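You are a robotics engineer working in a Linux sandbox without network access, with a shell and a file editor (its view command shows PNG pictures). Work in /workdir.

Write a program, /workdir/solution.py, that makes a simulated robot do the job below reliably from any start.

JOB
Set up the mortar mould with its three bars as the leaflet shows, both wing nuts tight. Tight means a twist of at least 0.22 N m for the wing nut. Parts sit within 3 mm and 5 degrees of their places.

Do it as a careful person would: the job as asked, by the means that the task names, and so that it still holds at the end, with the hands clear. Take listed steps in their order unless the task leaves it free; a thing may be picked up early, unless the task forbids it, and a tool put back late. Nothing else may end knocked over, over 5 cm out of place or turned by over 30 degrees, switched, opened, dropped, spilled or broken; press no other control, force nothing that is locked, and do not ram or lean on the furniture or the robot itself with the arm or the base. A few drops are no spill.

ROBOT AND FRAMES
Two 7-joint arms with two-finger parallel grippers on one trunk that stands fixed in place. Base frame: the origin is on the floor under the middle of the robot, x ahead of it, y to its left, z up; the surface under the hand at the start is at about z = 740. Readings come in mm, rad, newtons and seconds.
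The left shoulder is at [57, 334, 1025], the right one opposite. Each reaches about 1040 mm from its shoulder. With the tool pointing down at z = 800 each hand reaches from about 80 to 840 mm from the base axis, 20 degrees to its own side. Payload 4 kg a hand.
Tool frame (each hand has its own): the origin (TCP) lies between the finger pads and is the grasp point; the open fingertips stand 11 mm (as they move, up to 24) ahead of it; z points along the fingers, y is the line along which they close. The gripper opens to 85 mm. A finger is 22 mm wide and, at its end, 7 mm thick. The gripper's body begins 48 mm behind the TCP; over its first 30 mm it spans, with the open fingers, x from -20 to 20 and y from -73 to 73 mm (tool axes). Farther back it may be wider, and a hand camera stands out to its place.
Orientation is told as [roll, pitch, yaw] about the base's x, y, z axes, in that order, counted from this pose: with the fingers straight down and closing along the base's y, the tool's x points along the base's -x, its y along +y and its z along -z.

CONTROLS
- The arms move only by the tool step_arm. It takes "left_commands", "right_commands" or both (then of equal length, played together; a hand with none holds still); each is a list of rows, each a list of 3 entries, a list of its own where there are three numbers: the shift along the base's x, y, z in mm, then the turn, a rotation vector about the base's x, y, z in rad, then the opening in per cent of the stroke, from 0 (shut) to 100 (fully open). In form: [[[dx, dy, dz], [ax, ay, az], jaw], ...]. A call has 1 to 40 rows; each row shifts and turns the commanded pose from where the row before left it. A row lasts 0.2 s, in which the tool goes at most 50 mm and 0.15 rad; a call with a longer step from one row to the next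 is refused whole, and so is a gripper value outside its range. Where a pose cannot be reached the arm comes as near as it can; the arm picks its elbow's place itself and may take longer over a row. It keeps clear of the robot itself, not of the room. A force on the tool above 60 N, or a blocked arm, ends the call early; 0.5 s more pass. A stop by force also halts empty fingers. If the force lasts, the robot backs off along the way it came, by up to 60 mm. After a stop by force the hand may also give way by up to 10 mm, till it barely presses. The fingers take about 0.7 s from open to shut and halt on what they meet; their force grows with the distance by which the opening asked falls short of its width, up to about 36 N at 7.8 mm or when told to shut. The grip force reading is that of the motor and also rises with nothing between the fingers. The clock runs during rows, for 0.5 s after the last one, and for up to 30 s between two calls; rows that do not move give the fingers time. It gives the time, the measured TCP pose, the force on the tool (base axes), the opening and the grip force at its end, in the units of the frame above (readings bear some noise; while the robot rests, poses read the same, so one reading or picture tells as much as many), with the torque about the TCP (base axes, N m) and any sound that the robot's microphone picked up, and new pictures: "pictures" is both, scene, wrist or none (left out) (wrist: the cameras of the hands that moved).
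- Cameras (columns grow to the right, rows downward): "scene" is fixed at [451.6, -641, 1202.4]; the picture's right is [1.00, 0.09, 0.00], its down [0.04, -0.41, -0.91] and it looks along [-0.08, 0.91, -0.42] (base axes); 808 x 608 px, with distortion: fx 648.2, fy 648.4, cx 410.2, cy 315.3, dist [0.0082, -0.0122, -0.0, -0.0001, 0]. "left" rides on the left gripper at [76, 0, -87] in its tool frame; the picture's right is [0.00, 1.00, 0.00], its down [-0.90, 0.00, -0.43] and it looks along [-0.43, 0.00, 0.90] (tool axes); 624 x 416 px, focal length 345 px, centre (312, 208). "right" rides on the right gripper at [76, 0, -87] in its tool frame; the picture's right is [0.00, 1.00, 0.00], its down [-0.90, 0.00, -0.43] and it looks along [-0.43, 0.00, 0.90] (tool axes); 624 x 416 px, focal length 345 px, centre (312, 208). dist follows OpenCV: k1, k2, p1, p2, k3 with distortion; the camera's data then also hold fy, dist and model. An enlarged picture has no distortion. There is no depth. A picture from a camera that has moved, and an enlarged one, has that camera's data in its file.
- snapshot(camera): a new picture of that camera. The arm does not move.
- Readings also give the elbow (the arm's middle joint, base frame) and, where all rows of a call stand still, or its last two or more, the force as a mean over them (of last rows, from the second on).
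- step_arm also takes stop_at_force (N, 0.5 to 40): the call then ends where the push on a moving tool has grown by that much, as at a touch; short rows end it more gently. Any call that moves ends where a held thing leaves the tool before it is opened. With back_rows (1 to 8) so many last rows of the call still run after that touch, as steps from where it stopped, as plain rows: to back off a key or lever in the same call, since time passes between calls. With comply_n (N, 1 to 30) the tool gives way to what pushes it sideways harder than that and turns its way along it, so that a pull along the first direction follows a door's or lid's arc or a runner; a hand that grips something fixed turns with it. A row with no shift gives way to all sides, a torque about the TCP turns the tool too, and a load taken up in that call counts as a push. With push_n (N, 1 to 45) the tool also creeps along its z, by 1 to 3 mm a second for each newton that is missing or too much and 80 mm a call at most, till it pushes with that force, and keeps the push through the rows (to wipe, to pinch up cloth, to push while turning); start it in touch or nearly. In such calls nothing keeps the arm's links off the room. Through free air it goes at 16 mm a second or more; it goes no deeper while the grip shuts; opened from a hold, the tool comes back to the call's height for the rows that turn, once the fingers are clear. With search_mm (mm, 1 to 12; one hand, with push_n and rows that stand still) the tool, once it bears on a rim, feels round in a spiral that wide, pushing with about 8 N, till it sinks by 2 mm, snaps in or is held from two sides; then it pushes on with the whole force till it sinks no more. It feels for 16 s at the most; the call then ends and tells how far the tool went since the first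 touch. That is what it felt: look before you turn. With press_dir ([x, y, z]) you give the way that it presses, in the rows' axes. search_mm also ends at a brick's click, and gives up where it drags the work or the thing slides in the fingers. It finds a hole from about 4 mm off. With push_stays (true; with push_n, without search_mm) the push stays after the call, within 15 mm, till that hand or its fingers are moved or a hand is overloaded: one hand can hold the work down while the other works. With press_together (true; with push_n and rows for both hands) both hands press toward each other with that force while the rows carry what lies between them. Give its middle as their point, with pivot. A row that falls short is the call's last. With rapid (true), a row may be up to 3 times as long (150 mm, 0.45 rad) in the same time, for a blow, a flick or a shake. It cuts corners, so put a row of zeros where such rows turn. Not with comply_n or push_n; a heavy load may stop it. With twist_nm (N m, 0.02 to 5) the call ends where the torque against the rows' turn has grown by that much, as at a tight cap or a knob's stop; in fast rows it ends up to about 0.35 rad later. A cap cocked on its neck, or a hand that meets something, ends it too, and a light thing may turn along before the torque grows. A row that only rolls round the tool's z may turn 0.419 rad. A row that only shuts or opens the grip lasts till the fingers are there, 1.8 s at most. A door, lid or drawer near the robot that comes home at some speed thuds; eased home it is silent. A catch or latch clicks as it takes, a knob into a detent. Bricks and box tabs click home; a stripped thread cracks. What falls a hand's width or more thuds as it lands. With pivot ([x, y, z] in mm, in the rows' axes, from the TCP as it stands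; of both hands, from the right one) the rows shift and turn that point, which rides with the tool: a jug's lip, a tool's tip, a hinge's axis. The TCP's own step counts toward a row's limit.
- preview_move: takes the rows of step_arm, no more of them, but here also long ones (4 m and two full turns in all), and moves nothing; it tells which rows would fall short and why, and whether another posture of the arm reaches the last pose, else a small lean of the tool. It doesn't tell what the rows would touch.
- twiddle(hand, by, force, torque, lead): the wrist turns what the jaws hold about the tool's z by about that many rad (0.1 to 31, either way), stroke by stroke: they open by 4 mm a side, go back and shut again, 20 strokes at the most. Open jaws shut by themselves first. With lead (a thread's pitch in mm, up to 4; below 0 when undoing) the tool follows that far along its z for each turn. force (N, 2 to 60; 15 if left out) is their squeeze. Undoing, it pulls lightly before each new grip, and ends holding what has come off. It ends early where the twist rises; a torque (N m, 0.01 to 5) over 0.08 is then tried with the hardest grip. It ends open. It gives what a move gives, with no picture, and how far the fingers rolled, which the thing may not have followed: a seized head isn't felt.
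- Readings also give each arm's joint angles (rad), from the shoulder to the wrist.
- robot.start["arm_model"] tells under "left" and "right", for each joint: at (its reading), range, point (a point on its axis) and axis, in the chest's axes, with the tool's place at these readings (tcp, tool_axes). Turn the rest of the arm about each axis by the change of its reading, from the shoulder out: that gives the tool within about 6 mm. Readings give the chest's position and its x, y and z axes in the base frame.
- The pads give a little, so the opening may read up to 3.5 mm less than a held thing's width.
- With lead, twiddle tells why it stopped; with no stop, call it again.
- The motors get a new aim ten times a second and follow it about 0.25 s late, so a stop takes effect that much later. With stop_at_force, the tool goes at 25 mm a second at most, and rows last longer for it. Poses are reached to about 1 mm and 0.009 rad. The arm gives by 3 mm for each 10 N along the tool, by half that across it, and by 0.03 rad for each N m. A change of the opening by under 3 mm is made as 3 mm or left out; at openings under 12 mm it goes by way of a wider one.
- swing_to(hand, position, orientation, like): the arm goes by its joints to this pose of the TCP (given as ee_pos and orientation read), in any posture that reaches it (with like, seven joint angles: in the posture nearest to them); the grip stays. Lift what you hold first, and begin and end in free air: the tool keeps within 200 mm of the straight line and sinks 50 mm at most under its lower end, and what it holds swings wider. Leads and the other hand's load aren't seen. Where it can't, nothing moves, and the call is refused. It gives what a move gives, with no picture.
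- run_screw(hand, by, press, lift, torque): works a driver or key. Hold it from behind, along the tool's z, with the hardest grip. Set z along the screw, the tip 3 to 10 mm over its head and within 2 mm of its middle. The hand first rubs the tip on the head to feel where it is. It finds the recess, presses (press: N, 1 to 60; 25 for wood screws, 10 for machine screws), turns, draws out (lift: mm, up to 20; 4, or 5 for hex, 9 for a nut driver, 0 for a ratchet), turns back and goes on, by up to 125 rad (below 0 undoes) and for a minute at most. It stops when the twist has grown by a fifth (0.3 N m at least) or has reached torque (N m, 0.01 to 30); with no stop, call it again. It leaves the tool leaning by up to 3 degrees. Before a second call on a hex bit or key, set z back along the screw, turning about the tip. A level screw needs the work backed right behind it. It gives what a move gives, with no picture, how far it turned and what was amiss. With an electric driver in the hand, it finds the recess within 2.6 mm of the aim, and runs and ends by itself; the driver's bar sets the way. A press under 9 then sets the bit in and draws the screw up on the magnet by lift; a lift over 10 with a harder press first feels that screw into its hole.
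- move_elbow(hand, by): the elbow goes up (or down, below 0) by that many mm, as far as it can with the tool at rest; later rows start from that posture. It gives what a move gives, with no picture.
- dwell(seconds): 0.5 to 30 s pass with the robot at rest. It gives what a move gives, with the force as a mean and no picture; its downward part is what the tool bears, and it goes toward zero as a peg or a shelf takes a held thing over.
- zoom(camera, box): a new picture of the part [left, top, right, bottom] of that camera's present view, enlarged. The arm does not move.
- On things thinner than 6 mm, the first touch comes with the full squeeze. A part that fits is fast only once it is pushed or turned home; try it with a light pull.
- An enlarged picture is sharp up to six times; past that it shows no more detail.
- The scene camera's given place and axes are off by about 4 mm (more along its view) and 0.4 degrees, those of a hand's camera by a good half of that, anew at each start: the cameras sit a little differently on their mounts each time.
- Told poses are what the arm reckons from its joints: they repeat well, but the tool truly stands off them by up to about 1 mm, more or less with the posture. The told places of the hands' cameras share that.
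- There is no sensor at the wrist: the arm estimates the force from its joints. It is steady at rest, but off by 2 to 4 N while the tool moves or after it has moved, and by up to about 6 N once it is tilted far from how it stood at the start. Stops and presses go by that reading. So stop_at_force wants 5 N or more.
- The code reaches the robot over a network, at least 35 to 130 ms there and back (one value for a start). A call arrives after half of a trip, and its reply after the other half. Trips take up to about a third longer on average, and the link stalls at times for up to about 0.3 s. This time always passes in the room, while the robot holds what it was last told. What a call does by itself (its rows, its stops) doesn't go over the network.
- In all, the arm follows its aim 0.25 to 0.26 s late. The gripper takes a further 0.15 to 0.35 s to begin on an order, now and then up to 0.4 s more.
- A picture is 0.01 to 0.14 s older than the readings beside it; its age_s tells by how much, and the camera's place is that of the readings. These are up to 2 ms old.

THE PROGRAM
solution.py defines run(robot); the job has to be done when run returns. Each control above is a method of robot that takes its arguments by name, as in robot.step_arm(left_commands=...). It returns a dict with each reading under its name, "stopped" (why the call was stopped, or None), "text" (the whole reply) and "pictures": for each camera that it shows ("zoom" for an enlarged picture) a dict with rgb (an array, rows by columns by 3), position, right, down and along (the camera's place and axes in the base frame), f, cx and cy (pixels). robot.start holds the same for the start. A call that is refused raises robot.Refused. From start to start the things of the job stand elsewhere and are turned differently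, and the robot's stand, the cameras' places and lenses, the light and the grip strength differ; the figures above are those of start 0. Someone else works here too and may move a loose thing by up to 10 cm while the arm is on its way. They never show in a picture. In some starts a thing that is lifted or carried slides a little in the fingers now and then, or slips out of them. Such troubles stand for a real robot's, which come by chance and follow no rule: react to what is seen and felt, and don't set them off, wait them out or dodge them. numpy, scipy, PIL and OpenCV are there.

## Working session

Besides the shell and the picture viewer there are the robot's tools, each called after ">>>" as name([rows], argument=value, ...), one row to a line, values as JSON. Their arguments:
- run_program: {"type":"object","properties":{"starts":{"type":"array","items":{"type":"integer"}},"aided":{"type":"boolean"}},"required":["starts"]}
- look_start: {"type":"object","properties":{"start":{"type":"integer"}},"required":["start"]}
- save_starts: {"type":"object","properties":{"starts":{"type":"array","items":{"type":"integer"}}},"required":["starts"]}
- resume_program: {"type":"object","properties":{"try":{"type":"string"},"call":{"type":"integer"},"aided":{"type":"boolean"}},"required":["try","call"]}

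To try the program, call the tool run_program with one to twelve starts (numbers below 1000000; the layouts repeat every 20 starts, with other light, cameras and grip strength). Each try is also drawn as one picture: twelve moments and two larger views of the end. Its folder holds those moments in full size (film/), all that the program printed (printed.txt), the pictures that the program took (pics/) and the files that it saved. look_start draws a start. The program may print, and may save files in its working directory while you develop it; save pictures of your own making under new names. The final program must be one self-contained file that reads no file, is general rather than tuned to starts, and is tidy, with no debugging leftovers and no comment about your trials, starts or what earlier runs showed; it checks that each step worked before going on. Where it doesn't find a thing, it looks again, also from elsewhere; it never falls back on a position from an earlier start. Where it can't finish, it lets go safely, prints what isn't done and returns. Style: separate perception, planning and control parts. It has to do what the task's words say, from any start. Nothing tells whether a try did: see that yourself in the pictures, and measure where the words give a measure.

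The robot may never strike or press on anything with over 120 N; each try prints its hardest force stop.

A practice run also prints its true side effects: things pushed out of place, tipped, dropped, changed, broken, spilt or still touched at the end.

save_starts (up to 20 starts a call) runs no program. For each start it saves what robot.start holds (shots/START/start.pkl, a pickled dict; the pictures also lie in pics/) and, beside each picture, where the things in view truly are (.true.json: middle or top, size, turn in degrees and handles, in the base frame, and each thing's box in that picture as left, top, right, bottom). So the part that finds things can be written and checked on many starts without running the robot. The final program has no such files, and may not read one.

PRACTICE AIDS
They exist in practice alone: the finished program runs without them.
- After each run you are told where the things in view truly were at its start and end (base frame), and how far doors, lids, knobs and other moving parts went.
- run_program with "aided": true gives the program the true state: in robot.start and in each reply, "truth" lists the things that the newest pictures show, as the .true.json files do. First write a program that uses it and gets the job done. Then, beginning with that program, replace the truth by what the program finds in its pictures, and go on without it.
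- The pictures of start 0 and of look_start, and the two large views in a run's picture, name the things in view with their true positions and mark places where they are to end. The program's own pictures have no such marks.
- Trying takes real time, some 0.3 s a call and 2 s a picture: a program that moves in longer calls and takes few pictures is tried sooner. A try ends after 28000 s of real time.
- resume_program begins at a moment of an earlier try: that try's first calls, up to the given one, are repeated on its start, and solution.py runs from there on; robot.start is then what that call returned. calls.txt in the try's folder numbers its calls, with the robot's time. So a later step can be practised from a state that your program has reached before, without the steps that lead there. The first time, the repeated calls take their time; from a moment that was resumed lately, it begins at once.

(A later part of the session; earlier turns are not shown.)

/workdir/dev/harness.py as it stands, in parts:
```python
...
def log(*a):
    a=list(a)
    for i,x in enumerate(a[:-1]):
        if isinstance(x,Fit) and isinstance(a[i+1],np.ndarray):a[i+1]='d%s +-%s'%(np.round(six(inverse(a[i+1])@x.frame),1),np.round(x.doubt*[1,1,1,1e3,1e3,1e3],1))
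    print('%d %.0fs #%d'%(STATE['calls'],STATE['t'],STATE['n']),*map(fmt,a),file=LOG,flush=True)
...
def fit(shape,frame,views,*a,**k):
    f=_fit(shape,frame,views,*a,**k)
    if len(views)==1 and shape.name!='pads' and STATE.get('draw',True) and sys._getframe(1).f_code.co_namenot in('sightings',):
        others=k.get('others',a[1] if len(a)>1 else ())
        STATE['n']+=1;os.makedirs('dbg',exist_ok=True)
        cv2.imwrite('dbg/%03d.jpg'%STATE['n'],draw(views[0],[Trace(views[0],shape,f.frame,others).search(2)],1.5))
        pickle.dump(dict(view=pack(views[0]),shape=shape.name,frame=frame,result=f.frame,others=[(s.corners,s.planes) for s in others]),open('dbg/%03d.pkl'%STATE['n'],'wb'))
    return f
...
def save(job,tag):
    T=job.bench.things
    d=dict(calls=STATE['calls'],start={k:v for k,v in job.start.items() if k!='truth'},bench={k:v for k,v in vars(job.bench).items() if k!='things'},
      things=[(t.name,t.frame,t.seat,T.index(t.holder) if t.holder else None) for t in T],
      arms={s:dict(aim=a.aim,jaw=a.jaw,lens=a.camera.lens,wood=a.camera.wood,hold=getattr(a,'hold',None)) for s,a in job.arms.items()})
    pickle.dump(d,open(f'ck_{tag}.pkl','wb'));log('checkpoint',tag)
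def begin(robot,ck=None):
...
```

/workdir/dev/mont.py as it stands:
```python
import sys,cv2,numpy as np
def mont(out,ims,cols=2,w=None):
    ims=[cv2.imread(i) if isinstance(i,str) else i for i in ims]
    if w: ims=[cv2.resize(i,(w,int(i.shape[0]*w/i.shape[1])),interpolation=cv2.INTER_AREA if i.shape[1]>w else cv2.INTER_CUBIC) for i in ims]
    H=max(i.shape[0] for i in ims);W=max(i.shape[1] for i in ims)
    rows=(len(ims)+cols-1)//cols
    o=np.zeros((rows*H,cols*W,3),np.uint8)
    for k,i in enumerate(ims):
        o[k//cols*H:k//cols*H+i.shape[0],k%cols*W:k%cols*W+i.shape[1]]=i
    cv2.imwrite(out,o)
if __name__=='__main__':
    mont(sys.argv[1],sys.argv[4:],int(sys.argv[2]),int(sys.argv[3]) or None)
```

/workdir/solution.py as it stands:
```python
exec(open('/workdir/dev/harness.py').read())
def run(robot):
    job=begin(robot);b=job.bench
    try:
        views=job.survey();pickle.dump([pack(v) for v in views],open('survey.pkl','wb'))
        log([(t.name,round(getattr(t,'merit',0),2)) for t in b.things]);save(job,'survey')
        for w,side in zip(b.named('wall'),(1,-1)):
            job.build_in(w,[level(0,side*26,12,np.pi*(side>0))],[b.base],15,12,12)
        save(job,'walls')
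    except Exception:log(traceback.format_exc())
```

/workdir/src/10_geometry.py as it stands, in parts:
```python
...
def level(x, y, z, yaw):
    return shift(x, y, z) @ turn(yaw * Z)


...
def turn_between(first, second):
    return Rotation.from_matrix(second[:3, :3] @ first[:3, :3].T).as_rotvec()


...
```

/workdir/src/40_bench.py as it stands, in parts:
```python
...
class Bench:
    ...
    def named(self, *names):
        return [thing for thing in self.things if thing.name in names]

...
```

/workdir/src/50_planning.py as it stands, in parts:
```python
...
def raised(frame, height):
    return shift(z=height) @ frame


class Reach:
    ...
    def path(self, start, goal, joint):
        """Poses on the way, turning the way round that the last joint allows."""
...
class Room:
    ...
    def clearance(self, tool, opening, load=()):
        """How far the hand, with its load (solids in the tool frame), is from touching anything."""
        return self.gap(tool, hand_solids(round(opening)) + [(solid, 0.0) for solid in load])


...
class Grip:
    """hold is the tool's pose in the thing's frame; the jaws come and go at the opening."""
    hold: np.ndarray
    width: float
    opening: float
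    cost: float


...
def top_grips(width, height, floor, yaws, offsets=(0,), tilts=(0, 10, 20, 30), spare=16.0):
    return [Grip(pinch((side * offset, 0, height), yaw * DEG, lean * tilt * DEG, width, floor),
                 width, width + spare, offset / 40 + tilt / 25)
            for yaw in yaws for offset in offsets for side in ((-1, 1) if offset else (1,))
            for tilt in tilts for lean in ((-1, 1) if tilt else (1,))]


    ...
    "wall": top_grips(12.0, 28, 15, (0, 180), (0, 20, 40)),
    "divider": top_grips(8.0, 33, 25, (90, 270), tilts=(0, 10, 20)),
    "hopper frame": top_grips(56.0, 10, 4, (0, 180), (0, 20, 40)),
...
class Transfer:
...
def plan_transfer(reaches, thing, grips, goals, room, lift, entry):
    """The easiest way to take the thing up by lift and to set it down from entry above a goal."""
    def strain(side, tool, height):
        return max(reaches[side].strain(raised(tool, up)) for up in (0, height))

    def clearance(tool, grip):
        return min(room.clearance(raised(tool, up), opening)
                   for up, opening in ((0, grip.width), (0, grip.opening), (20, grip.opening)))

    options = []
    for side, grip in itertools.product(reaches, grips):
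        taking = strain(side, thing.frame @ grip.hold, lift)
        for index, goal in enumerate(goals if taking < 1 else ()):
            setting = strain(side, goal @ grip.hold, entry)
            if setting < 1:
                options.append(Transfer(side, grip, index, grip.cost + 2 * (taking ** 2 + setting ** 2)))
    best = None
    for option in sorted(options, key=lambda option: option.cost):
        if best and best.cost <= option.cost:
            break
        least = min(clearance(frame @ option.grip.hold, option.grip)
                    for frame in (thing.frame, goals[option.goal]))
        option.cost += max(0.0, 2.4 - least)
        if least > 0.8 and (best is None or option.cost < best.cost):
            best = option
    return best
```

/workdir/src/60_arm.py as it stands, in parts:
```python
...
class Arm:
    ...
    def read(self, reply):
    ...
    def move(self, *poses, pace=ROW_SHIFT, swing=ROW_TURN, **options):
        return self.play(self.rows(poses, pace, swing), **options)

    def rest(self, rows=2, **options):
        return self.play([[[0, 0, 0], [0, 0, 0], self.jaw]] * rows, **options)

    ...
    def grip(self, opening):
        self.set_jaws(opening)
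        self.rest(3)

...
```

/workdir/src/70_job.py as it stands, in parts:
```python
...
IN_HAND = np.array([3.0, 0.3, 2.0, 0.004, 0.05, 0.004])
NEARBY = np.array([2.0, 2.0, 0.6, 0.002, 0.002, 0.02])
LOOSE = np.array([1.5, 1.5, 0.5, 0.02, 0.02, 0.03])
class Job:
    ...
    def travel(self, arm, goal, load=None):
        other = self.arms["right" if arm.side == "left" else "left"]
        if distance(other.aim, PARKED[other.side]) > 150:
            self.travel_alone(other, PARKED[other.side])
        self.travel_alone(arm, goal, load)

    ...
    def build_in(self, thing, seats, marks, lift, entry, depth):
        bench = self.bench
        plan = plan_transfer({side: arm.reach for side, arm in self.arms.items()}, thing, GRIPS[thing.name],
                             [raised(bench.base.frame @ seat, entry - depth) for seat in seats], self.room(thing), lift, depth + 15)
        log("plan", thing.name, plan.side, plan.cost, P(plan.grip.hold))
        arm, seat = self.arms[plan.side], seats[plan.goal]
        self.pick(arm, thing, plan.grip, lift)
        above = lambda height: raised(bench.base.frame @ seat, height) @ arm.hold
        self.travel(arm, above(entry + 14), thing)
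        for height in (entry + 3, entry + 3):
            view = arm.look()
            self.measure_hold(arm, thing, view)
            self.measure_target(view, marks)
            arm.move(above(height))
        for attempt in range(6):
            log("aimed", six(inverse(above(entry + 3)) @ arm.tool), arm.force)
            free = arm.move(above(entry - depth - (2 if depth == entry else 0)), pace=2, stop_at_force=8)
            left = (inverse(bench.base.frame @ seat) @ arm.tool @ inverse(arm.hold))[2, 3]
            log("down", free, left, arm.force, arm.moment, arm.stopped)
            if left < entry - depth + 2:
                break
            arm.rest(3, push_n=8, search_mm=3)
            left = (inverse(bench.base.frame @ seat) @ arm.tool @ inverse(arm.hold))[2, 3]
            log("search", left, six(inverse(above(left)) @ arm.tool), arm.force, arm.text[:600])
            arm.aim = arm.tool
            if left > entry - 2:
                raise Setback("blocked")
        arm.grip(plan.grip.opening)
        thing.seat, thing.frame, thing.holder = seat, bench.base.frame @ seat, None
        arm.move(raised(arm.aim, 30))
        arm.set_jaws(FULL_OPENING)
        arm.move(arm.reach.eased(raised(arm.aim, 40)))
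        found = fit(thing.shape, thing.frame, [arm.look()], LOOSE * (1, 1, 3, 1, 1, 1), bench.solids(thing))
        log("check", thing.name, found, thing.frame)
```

```bash
cd /workdir; sed -i "s/co_namenot in/co_name not in/" dev/harness.py; sed -i 's/round(getattr(t,.merit.,0),2)/round(float(getattr(t,"merit",0)),2)/' solution.py; head -30 runs/010_start0/calls.txt | cut -c1-150 | tail -12
```

```text
13 26.2 s step_arm
14 26.3 s snapshot
15 28.4 s step_arm
16 28.4 s snapshot
17 34.6 s step_arm
18 34.7 s snapshot
19 36.6 s step_arm
20 36.6 s snapshot
21 38.4 s step_arm
22 38.5 s snapshot
23 68.9 s step_arm
24 68.9 s snapshot
```

>>> run_program(starts=[0])

```text
start 0: the program ran to its end; ended at 117 s after 56 calls; force stops 0; side effects: none; picture: runs/011_start0/film.png
truly, at the start (base frame, mm): mould base middle [516.0, 250.0, 788.0], turned -84.0 degrees; grooved wall middle [373.0, 548.0, 760.0], turned -71.0 degrees; grooved wall middle [444.0, 570.0, 760.0], turned -94.0 degrees; brass divider middle [323.0, 109.0, 766.0], turned -89.0 degrees; brass divider middle [324.0, 65.0, 766.0], turned -89.0 degrees; brass divider middle [324.0, 21.0, 766.0], turned -89.0 degrees; brass divider middle [325.0, -23.0, 766.0], turned -89.0 degrees; red hopper frame middle [610.0, 574.0, 748.0], turned -88.0 degrees; blue bar guide middle [419.0, 248.0, 746.0], turned -90.0 degrees; black collared bar middle [595.0, -29.0, 788.0], turned -97.0 degrees; yellow collared bar middle [588.0, -83.0, 788.0], turned -97.0 degrees; black collared bar middle [602.0, 26.0, 788.0], turned -97.0 degrees; wing nut middle [391.0, 83.0, 748.0], turned 108.0 degrees; wing nut middle [370.0, -115.0, 748.0], turned -126.0 degrees; bar holder middle [595.0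, -29.0, 756.0], turned -97.0 degrees; leaflet middle [825.0, 236.0, 873.0], turned -81.0 degrees
truly, at the end (base frame, mm): mould base middle [516.0, 250.0, 788.0], turned -84.0 degrees; grooved wall middle [490.0, 247.0, 772.0], turned -84.0 degrees; grooved wall middle [542.0, 253.0, 772.0], turned 96.0 degrees; brass divider middle [323.0, 109.0, 766.0], turned -89.0 degrees; brass divider middle [324.0, 65.0, 766.0], turned -89.0 degrees; brass divider middle [324.0, 21.0, 766.0], turned -89.0 degrees; brass divider middle [325.0, -23.0, 766.0], turned -89.0 degrees; red hopper frame middle [610.0, 574.0, 748.0], turned -88.0 degrees; blue bar guide middle [419.0, 248.0, 746.0], turned -90.0 degrees; black collared bar middle [595.0, -29.0, 788.0], turned -97.0 degrees; yellow collared bar middle [588.0, -83.0, 788.0], turned -97.0 degrees; wing nut middle [391.0, 83.0, 748.0], turned 108.0 degrees; wing nut middle [370.0, -115.0, 748.0], turned -126.0 degrees; leaflet middle [825.0, 236.0, 873.0], turned -81.0 degrees; bar holder middle [595.0, -29.0, 756.0], turned -97.0 degrees; divider holder middle [324.0, 43.0, 749.0], turned -89.0 degrees
```

```bash
cd /workdir; cat runs/011_start0/log.txt | cut -c1-400
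```

```text
22 40s #0 [('bar guide', 0.69), ('hopper frame', 0.65), ('mould base', 0.57), ('bar holder', 0.56), ('wall', 0.54), ('wall', 0.5), ('wing nut', 0.43), ('wing nut', 0.42), ('divider holder', 0.4), ('leaflet', 0.0), ('divider', 0.0), ('divider', 0.0), ('divider', 0.0), ('divider', 0.0), ('yellow bar', 0.0), ('black bar', 0.0), ('black bar', 0.0)]
22 40s #0 checkpoint survey
22 40s #0 plan wall left 0.05 [0.0 0.0 39.5 | 180.0 0.0 180.0]
24 72s #2 pick wall sup 0.91 n260 d[ 0.8  0.1  0.4 -0.   0.1 -0.2] +-[0.1 0.2 0.3 1.9 2.  0.8]
26 73s #4 pick wall sup 0.88 n240 d[ 0.3  0.  -0.3 -0.   0.7 -0.7] +-[0.1 0.3 0.3 1.8 2.  0.7]
28 77s #4 gripped 12.00 35.90 [2.1 0.5 0. ] [-0.27  0.24  0.13]
29 78s #4 lifted 12.00 36.40 [ 0.   1.  -7.5] [-0.07 -0.04 -0.16] None
31 83s #5 hold wall sup 0.95 n119 d[-0.5 -0.1  0.9  0.   7.6  2.4] +-[0.2 0.1 0.3 4.  6.8 0.8]
31 83s #6 target 1 sup 0.91 n93 d[ 0.3 -0.2  0.   0.1 -0.1 -1.8] +-[0.1 0.3 0.2 1.8 2.  1.8]
33 84s #7 hold wall sup 0.94 n119 d[-0.1  0.   0.1 -0.1  1.3  0.2] +-[0.2 0.1 0.3 3.9 7.1 0.9]
33 84s #8 target 1 sup 0.95 n86 d[-0.1  0.3 -0.2  0.1 -0.   0.8] +-[0.1 0.2 0.2 1.6 2.  1.8]
34 84s #8 aimed [-0.7  -0.12 -0.77 -0.01  0.61  1.66] [ 0.9  1.5 -5.6]
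35 87s #8   ! step_arm stopped in row 9 (left hand): the force on the tool changed by as much as was asked; the commanded pose now lies on the row's line, as far along as the tool got []
35 87s #8 down False 1.28 [ 0.9  1.6 -3.9] [-0.3   0.09  0.25] stopped in row 9 (left hand): the force on the tool changed by as much as was asked; the commanded pose now lies on the row's line, as far along as the tool got
39 91s #9 check wall sup 0.92 n251 d[ 0.3  0.2  1.4 -2.8  5.5  1.7] +-[ 0.6  0.3  0.5  5.4 16.4  0.8]
39 91s #9 plan wall left 0.00 [0.0 0.0 39.5 | 180.0 0.0 180.0]
41 94s #11 pick wall sup 0.92 n263 d[ 0.7 -0.  -0.2 -0.   0.5  0.8] +-[0.1 0.2 0.3 1.9 2.  0.8]
43 96s #13 pick wall sup 0.88 n242 d[-0.   0.1 -0.   0.   0.9 -1.1] +-[0.1 0.2 0.2 1.8 2.  0.7]
45 100s #13 gripped 12.00 35.50 [1.  1.  0.1] [0.12 0.19 0.13]
46 100s #13 lifted 12.00 35.60 [ 0.9  1.2 -5.4] [-0.23  0.11 -0.05] None
48 109s #14 hold wall sup 0.94 n121 d[-0.2  0.   0.4 -0.1  9.   1.8] +-[0.1 0.1 0.3 4.  6.7 0.9]
48 109s #15 target 1 sup 0.97 n36 d[-0.2 -0.2 -0.   0.   0.   3.2] +-[0.2 1.  0.6 2.  2.  3.3]
50 110s #16 hold wall sup 0.95 n121 d[ 0.  -0.   0.  -0.1 -0.7  0.2] +-[0.1 0.1 0.2 3.9 6.5 0.9]
50 110s #17 target 1 sup 0.97 n36 d[ 0.1  0.5  0.  -0.  -0.  -0.7] +-[0.2 1.  0.6 2.  2.  3.3]
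51 110s #17 aimed [ 1.86 -1.12 -0.34 -2.54 -6.18 -1.66] [ 2.2  0.1 -4.6]
52 113s #17   ! step_arm stopped in row 9 (left hand): the force on the tool changed by as much as was asked; the commanded pose now lies on the row's line, as far along as the tool got []
52 113s #17 down False 1.61 [ 0.   2.2 -5.2] [-0.02 -0.05  0.13] stopped in row 9 (left hand): the force on the tool changed by as much as was asked; the commanded pose now lies on the row's line, as far along as the tool got
56 117s #18 check wall sup 0.91 n260 d[-1.  -0.5  1.6  1.9  6.1 -1.5] +-[ 0.7  0.3  0.5  5.4 16.4  0.8]
56 117s #18 checkpoint walls
```

```bash
cd /workdir; python3 dev/mont.py pics/a.png 2 780 runs/011_start0/dbg/{007,008,009,018}.jpg
```

```text
(no output)
```

View /workdir/pics/a.png

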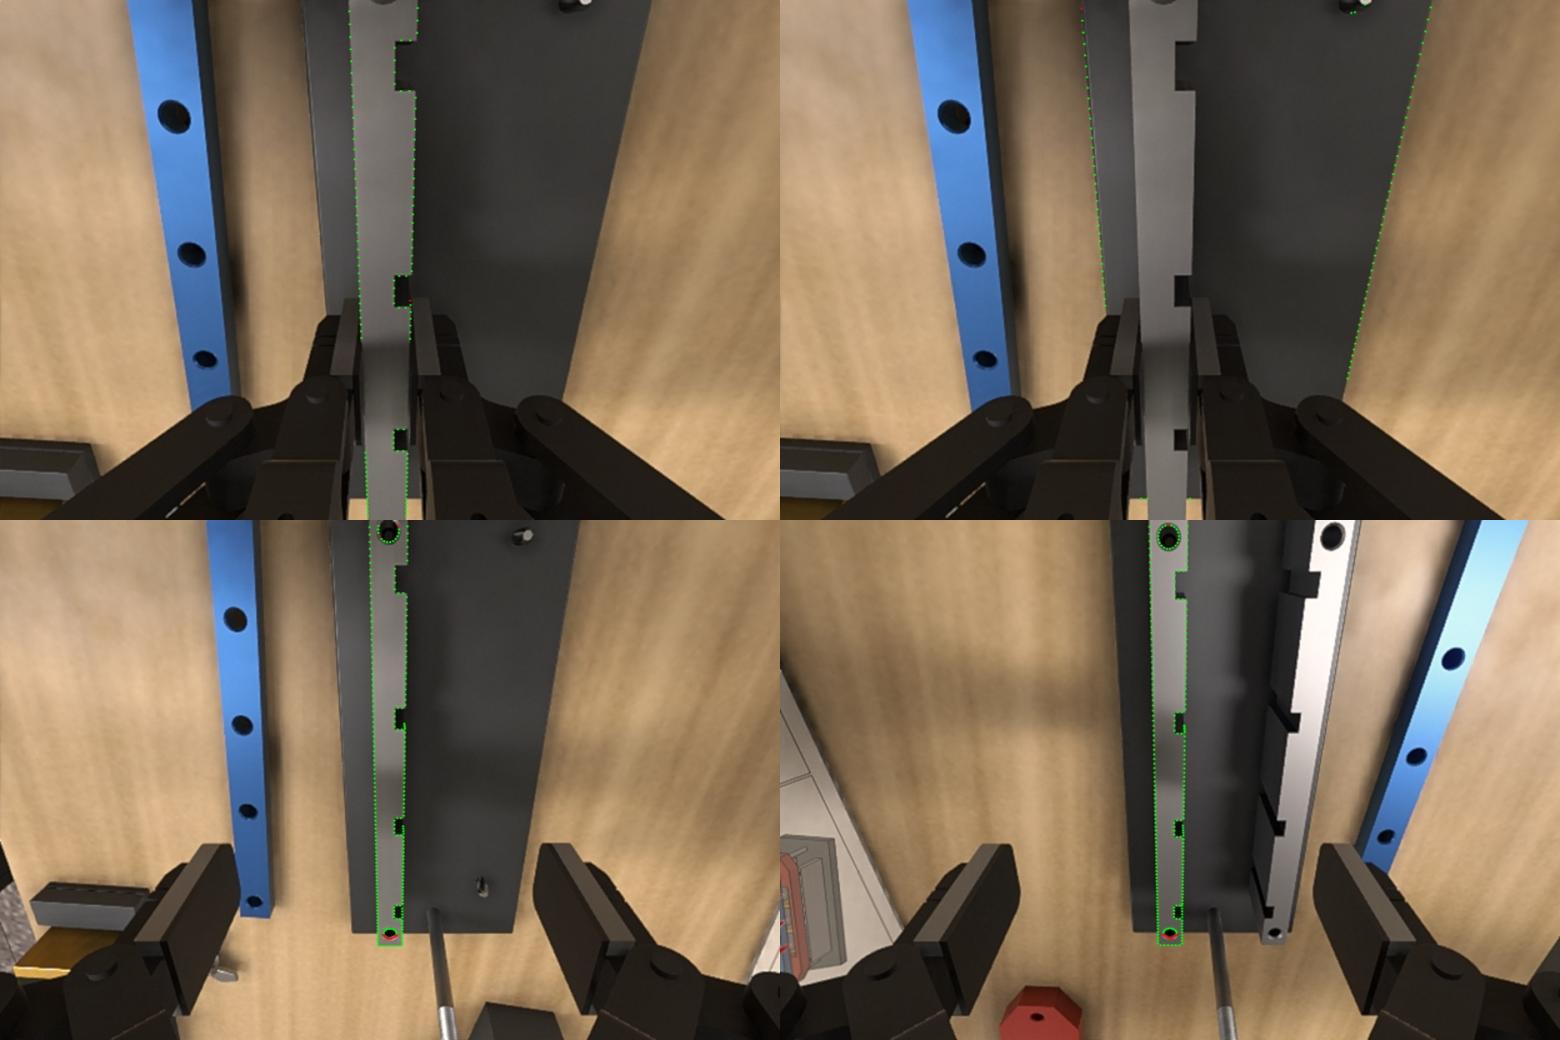

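```bash
cd /workdir; python3 - <<'E'
p='src/60_arm.py';s=open(p).read()
s=s.replace('''    def rest(self''','''    def trim(self, goal):
        """Moves until the measured pose is as near to the goal as the arm's steps allow."""
        for _ in range(3):
            if (np.abs(goal[:3, 3] - self.tool[:3, 3]).max() < 0.6
                    and np.abs(turn_between(self.tool, goal)).max() < 0.006):
                break
            self.aim = self.tool
            self.move(goal, pace=10)

    def rest(self''')
open(p,'w').write(s)
p='src/70_job.py';s=open(p).read()
s=s.replace('''            arm.move(above(height))
''','''            arm.trim(above(height))
''').replace('''            free = arm.move(above(entry - depth''','''            arm.aim = above(entry + 3)
            free = arm.move(above(entry - depth''')
s=s.replace("NEARBY = np.array([2.0, 2.0, 0.6, 0.002, 0.002, 0.02])","NEARBY = np.array([2.0, 2.0, 1.5, 0.002, 0.002, 0.02])")
open(p,'w').write(s)
E
cat > solution.py <<'E'
exec(open('/workdir/dev/harness.py').read())
def run(robot):
    job=begin(robot,'/workdir/runs/011_start0/ck_walls.pkl');b=job.bench
    try:
        for d,x in zip(b.named('divider'),GROOVES):
            job.build_in(d,[level(x,0,12,yaw) for yaw in(0,np.pi)],b.named('wall'),18,40,26)
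        save(job,'dividers')
    except Exception:log(traceback.format_exc())
E
```

```text
(no output)
```

>>> resume_program(try="runs/011_start0", call=56)

```text
start 0: the program ran to its end; ended at 119 s after 2 calls; force stops 0; side effects: none; picture: runs/012_start0/film.png
truly, at the start (base frame, mm): mould base middle [516.0, 250.0, 788.0], turned -84.0 degrees; grooved wall middle [373.0, 548.0, 760.0], turned -71.0 degrees; grooved wall middle [444.0, 570.0, 760.0], turned -94.0 degrees; brass divider middle [323.0, 109.0, 766.0], turned -89.0 degrees; brass divider middle [324.0, 65.0, 766.0], turned -89.0 degrees; brass divider middle [324.0, 21.0, 766.0], turned -89.0 degrees; brass divider middle [325.0, -23.0, 766.0], turned -89.0 degrees; red hopper frame middle [610.0, 574.0, 748.0], turned -88.0 degrees; blue bar guide middle [419.0, 248.0, 746.0], turned -90.0 degrees; black collared bar middle [595.0, -29.0, 788.0], turned -97.0 degrees; yellow collared bar middle [588.0, -83.0, 788.0], turned -97.0 degrees; black collared bar middle [602.0, 26.0, 788.0], turned -97.0 degrees; wing nut middle [391.0, 83.0, 748.0], turned 108.0 degrees; wing nut middle [370.0, -115.0, 748.0], turned -126.0 degrees; bar holder middle [595.0, -29.0, 756.0], turned -97.0 degrees; leaflet middle [825.0, 236.0, 873.0], turned -81.0 degrees
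truly, at the end (base frame, mm): mould base middle [516.0, 250.0, 788.0], turned -84.0 degrees; grooved wall middle [490.0, 247.0, 772.0], turned -84.0 degrees; grooved wall middle [542.0, 253.0, 772.0], turned 96.0 degrees; brass divider middle [323.0, 109.0, 766.0], turned -89.0 degrees; brass divider middle [324.0, 65.0, 766.0], turned -89.0 degrees; brass divider middle [324.0, 21.0, 766.0], turned -89.0 degrees; brass divider middle [325.0, -23.0, 766.0], turned -89.0 degrees; red hopper frame middle [610.0, 574.0, 748.0], turned -88.0 degrees; blue bar guide middle [419.0, 248.0, 746.0], turned -90.0 degrees; black collared bar middle [595.0, -29.0, 788.0], turned -97.0 degrees; yellow collared bar middle [588.0, -83.0, 788.0], turned -97.0 degrees; wing nut middle [391.0, 83.0, 748.0], turned 108.0 degrees; wing nut middle [370.0, -115.0, 748.0], turned -126.0 degrees; leaflet middle [825.0, 236.0, 873.0], turned -81.0 degrees; bar holder middle [595.0, -29.0, 756.0], turned -97.0 degrees; divider holder middle [324.0, 43.0, 749.0], turned -89.0 degrees
```

```bash
cd /workdir; cat > lg <<'E'
#!/bin/bash
d=${1:-$(ls -d /workdir/runs/* | tail -1)}
sed -e 's/stopped in row \([0-9]*\) ([a-z]* hand): the force on the tool changed by as much as was asked; the commanded pose now lies on the row.s line, as far along as the tool got/TOUCH@\1/' -e 's/np.float..//g' -e 's/  */ /g' $d/log.txt | grep -v '! step_arm TOUCH' | cut -c1-${W:-330}
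E
chmod +x lg; ./lg
```

```text
58 119s #0 Traceback (most recent call last):
 File "solution.py", line 6, in run
 job.build_in(d,[level(x,0,12,yaw) for yaw in(0,np.pi)],b.named('wall'),18,40,26)
 ~~~~~~~~~~~~^^^^^^^^^^^^^^^^^^^^^^^^^^^^^^^^^^^^^^^^^^^^^^^^^^^^^^^^^^^^^^^^^^^^
 File "/workdir/src/70_job.py", line 118, in build_in
 log("plan", thing.name, plan.side, plan.cost, P(plan.grip.hold))
 ^^^^^^^^^
AttributeError: 'NoneType' object has no attribute 'side'
```

```bash
cd /workdir; python3 - <<'E'
p='src/50_planning.py';s=open(p).read()
s=s.replace('''    """hold is the tool's pose in the thing's frame; the jaws come and go at the opening."""
    hold: np.ndarray
    width: float
    opening: float
    cost: float
''','''    """hold is the tool's pose in the thing's frame; the jaws come at the opening."""
    hold: np.ndarray
    width: float
    opening: float
    cost: float

    @property
    def release(self):
        return self.width + 8.0
''').replace('''    def clearance(tool, grip):
        return min(room.clearance(raised(tool, up), opening)
                   for up, opening in ((0, grip.width), (0, grip.opening), (20, grip.opening)))
''','''    def clearance(frame, grip, wide):
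        return min(room.clearance(raised(frame @ grip.hold, up), opening)
                   for up, opening in ((0, grip.width), (0, wide), (20, wide)))
''').replace('''        least = min(clearance(frame @ option.grip.hold, option.grip)
                    for frame in (thing.frame, goals[option.goal]))
''','''        grip = option.grip
        least = min(clearance(thing.frame, grip, grip.opening),
                    clearance(goals[option.goal], grip, grip.release))
''').replace('top_grips(8.0, 33, 25,','top_grips(8.0, 34, 27,')
open(p,'w').write(s)
p='src/70_job.py';s=open(p).read()
s=s.replace('''        self.travel(arm, above(entry + 14), thing)
''','''        self.travel(arm, above(entry + 14), thing)
        room = self.room(thing)
        while depth < entry and room.clearance(above(entry - depth - 1), plan.grip.release) > 2.5:
            depth += 1
''').replace('arm.grip(plan.grip.opening)\n        thing.seat','arm.grip(plan.grip.release)\n        thing.seat')
open(p,'w').write(s)
E
sed -i "s/18,40,26/18,40,18/" solution.py
```

```text
(no output)
```

>>> resume_program(try="runs/011_start0", call=56)

```text
start 0: the program ran to its end; ended at 210 s after 71 calls; force stops 0; side effects: none; picture: runs/013_start0/film.png
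truly, at the start (base frame, mm): mould base middle [516.0, 250.0, 788.0], turned -84.0 degrees; grooved wall middle [373.0, 548.0, 760.0], turned -71.0 degrees; grooved wall middle [444.0, 570.0, 760.0], turned -94.0 degrees; brass divider middle [323.0, 109.0, 766.0], turned -89.0 degrees; brass divider middle [324.0, 65.0, 766.0], turned -89.0 degrees; brass divider middle [324.0, 21.0, 766.0], turned -89.0 degrees; brass divider middle [325.0, -23.0, 766.0], turned -89.0 degrees; red hopper frame middle [610.0, 574.0, 748.0], turned -88.0 degrees; blue bar guide middle [419.0, 248.0, 746.0], turned -90.0 degrees; black collared bar middle [595.0, -29.0, 788.0], turned -97.0 degrees; yellow collared bar middle [588.0, -83.0, 788.0], turned -97.0 degrees; black collared bar middle [602.0, 26.0, 788.0], turned -97.0 degrees; wing nut middle [391.0, 83.0, 748.0], turned 108.0 degrees; wing nut middle [370.0, -115.0, 748.0], turned -126.0 degrees; bar holder middle [595.0, -29.0, 756.0], turned -97.0 degrees; leaflet middle [825.0, 236.0, 873.0], turned -81.0 degrees
truly, at the end (base frame, mm): mould base middle [516.0, 250.0, 788.0], turned -84.0 degrees; grooved wall middle [490.0, 248.0, 772.0], turned -84.0 degrees; grooved wall middle [542.0, 253.0, 772.0], turned 96.0 degrees; brass divider middle [509.0, 322.0, 772.0], turned -84.0 degrees; brass divider middle [515.0, 274.0, 772.0], turned -84.0 degrees; brass divider middle [519.0, 227.0, 772.0], turned -85.0 degrees; brass divider middle [523.0, 178.0, 772.0], turned -84.0 degrees; red hopper frame middle [610.0, 574.0, 748.0], turned -88.0 degrees; blue bar guide middle [419.0, 248.0, 746.0], turned -90.0 degrees; black collared bar middle [595.0, -29.0, 788.0], turned -97.0 degrees; yellow collared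 bar middle [588.0, -83.0, 788.0], turned -97.0 degrees; wing nut middle [391.0, 83.0, 748.0], turned 108.0 degrees; wing nut middle [370.0, -115.0, 748.0], turned -126.0 degrees; leaflet middle [825.0, 236.0, 873.0], turned -81.0 degrees; divider holder middle [324.0, 43.0, 749.0], turned -89.0 degrees; bar holder middle [595.0, -29.0, 756.0], turned -97.0 degrees
```

```bash
cd /workdir; ./lg
```

```text
58 119s #0 plan divider left 0.00 [0.0 0.0 51.5 | 180.0 0.0 -90.0]
60 123s #1 pick divider sup 0.71 n54 d[ 0.2 0.1 -0. -1.7 1.9 -5.8] +-[ 0.8 0.7 0.5 17.7 16.7 9.7]
62 125s #2 pick divider sup 0.79 n82 d[ -0.2 -0. -0.1 -12.2 -7.7 2.1] +-[ 0.6 0.4 0.5 9.5 13.1 6.8]
64 128s #2 gripped 8.00 35.40 [1.4 0.6 0.6] [0.08 0.1 0.1 ]
65 129s #2 lifted 8.00 35.70 [ 1.9 0.6 -1.4] [-0.02 0.11 -0.17] None
67 133s #3 hold divider sup 0.73 n62 d[ 0.3 0.6 -0.7 0.4 -1.3 0.9] +-[0.4 0.1 0.6 3.6 7.2 3.8]
67 133s #4 target 2 sup 0.88 n684 d[-0.4 -0.6 1.7 -1.3 -0.2 -1.3] +-[0.1 0.1 0.2 1.6 1.3 0.8]
69 134s #5 hold divider sup 0.80 n62 d[ 0.2 0. 0.4 20. -0.5 0.5] +-[0.4 0.1 0.6 3.5 6.9 3.9]
69 134s #6 target 2 sup 0.89 n481 d[ 0. -0. -0.5 0.3 -0.2 -0.8] +-[0.1 0.1 0.2 1.6 1.7 1. ]
70 134s #6 aimed [ 0.19 -0.16 -0.54 3.02 -0.22 1.11] [ 0.8 -0.1 -1.5]
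71 138s #6 down True 18.73 [-1.1 0.1 -0.1] [-0.16 0.27 0.16] None
75 141s #7 check divider sup 0.86 n40 d[ 0.1 -0. -0.4 -0.1 1. 0.6] +-[ 1.5 0.7 1.5 17.7 20. 12.5]
75 141s #7 plan divider left 0.00 [0.0 0.0 51.5 | 180.0 0.0 -90.0]
77 144s #8 pick divider sup 0.70 n54 d[ 0.5 0.4 -0. -3.3 3.5 -3.5] +-[ 0.8 0.7 0.5 17.7 17. 12.8]
79 146s #9 pick divider sup 0.86 n82 d[-0.7 -0.2 -0.2 -5.4 -7.7 7.3] +-[ 0.6 0.4 0.5 10.5 12. 5.5]
81 150s #9 gripped 8.00 35.90 [ 1.2 -0.1 1.6] [0.08 0.23 0.16]
82 151s #9 lifted 8.00 35.40 [ 2.9 0.2 -1.4] [-0.01 0.28 0. ] None
84 154s #10 hold divider sup 0.81 n62 d[ 0.1 0.7 -0.8 -8.6 -0.4 0.1] +-[0.4 0.1 0.7 3.5 8. 3.8]
84 154s #11 target 2 sup 0.80 n802 d[-0. 0.1 0.1 -0.1 0.9 0.8] +-[0.1 0.1 0.1 1.5 1.3 0.8]
87 156s #12 hold divider sup 0.80 n62 d[ 0.1 0.1 -0.1 -0.1 -0.4 0.1] +-[0.4 0.1 0.6 3.5 7.6 3.9]
87 156s #13 target 2 sup 0.80 n798 d[-0. -0. -0.2 -0.5 0.2 1.1] +-[0.1 0.1 0.1 1.4 1.3 0.8]
87 156s #13 aimed [ 0.14 -0.11 0.36 2.46 -3.03 4.85] [ 0.8 1.1 -0.7]
88 161s #13 down True -1.06 [-0.4 -0.1 4.1] [ 0.24 -0.08 0.28] None
92 165s #14 check divider sup 0.76 n40 d[ 0.5 -0. -0.3 0.2 3.3 4.9] +-[ 1.5 0.7 1.5 17.7 20. 12.9]
92 165s #14 plan divider left 0.01 [0.0 0.0 51.5 | 180.0 0.0 -90.0]
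94 168s #15 pick divider sup 0.66 n54 d[ 0.1 0.2 -0.1 -6.1 0.9 -4.6] +-[ 0.8 0.7 0.5 17.7 16.2 17.5]
96 170s #16 pick divider sup 0.65 n82 d[-0.2 -0.2 -0.1 -4.2 3. -2.9] +-[ 0.6 0.5 0.5 12.5 12.6 8.9]
98 174s #16 gripped 8.00 35.30 [0.7 0.5 0.2] [-0.08 0.1 0.1 ]
99 175s #16 lifted 8.00 35.30 [ 0.7 1.5 -0.8] [-0.43 -0.14 -0.17] None
101 178s #17 hold divider sup 0.76 n64 d[-0.1 1. -0.9 16.7 0.7 -0.5] +-[0.4 0.1 0.6 3.6 6.9 3.8]
101 178s #18 target 2 sup 0.77 n782 d[-0.1 0. 0.4 0.5 0.6 0. ] +-[0.1 0.1 0.1 1.6 1.4 0.8]
105 180s #19 hold divider sup 0.77 n64 d[-0. -0. -0. -0.4 0.5 -0. ] +-[0.4 0.1 0.6 3.6 7. 3.8]
105 180s #20 target 2 sup 0.79 n760 d[ 0.9 0.6 -0.1 1. 0.2 0.9] +-[0.1 0.1 0.1 1.4 1.3 0.7]
106 181s #20 aimed [ 0.2 0.23 0.1 -1.81 -1.83 -5.31] [ 0.2 1. -1.5]
107 186s #20 down True -1.00 [-0.2 0.9 5. ] [0.08 0.1 0.09] None
111 190s #21 check divider sup 0.80 n40 d[-0.5 0. -0.4 0.1 -3.6 -1.6] +-[ 1.5 0.7 1.5 17.7 20. 15.3]
111 190s #21 plan divider left 0.05 [0.0 0.0 51.5 | 180.0 0.0 -90.0]
113 193s #22 pick divider sup 0.74 n54 d[ 0.2 0.3 -0. -4.6 1.1 -14.5] +-[ 0.8 0.7 0.5 17.7 16.6 9.4]
115 195s #23 pick divider sup 0.71 n82 d[ 0.2 0. -0.1 -5.4 -6.6 5.4] +-[ 0.8 0.4 0.5 10.5 15.2 5.9]
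117 198s #23 gripped 8.00 36.20 [1.1 1.5 1.5] [-0.12 0.12 0.21]
118 200s #23 lifted 8.00 35.80 [ 2.1 0.3 -2. ] [ 0.06 0.04 -0.02] None
120 203s #24 hold divider sup 0.81 n62 d[ 0. 0.8 -0.5 -5.2 -0.2 0.1] +-[0.4 0.1 0.6 3.4 7.2 3.8]
120 203s #25 target 2 sup 0.84 n538 d[-0.7 -0.9 0.2 -1. -0.1 -1.7] +-[0.1 0.1 0.2 1.7 1.4 0.9]
122 204s #26 hold divider sup 0.82 n62 d[-0. -0. 0. -0.4 -0.6 -0.1] +-[0.4 0.1 0.6 3.4 7.6 3.9]
122 204s #27 target 2 sup 0.83 n560 d[-0.4 -0.2 -0.2 -0.7 -0.2 0.1] +-[0.1 0.1 0.2 1.7 1.4 0.9]
122 204s #27 aimed [-0.33 -0.02 -0.53 0.23 0.05 0.24] [ 0.8 0.7 -0.5]
123 207s #27 down True 20.74 [2.2 2.7 0.4] [-0.35 0.14 0.25] None
127 210s #28 check divider sup 0.86 n54 d[ 0.3 0.1 0.2 5.4 2.3 -11.1] +-[ 0.8 0.7 1.2 17.6 15.5 9.4]
127 210s #28 checkpoint dividers
```

```bash
cd /workdir; python3 - <<'E'
import cv2,sys
sys.path.insert(0,'dev');from mont import mont
d='runs/013_start0/dbg/'
ims=[cv2.imread(d+n+'.jpg') for n in('016','019','020','021')]
ims[1]=cv2.resize(ims[1][200:560,200:740],(936,624),interpolation=cv2.INTER_CUBIC)
mont('pics/a.png',ims,2,780)
E
grep -n '' runs/013_start0/calls.txt | sed -n 98,108p; ls runs/013_start0/pics | head -8; cat runs/013_start0/pics/$(ls runs/013_start0/pics | grep json | head -5 | tail -1) | cut -c1-600
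```

```text
98:98 173.5 s step_arm
99:99 174.6 s step_arm
100:100 177.6 s step_arm
101:101 177.7 s snapshot
102:102 178.6 s step_arm
103:103 179.3 s step_arm
104:104 180.1 s step_arm
105:105 180.1 s snapshot
106:106 181.0 s step_arm
107:107 186.1 s step_arm
108:108 187.9 s step_arm
071_left.json
071_left.png
075_left.json
075_left.png
078_left.json
078_left.png
084_left.json
084_left.png
{"position": [602.4, 188.2, 932.0], "right": [0.1026, -0.9947, 0.0082], "down": [-0.887, -0.0879, 0.4533], "along": [-0.4503, -0.0537, -0.8913], "f": 345.1, "cx": 312.0, "cy": 208.0, "age_s": 0.12}
```

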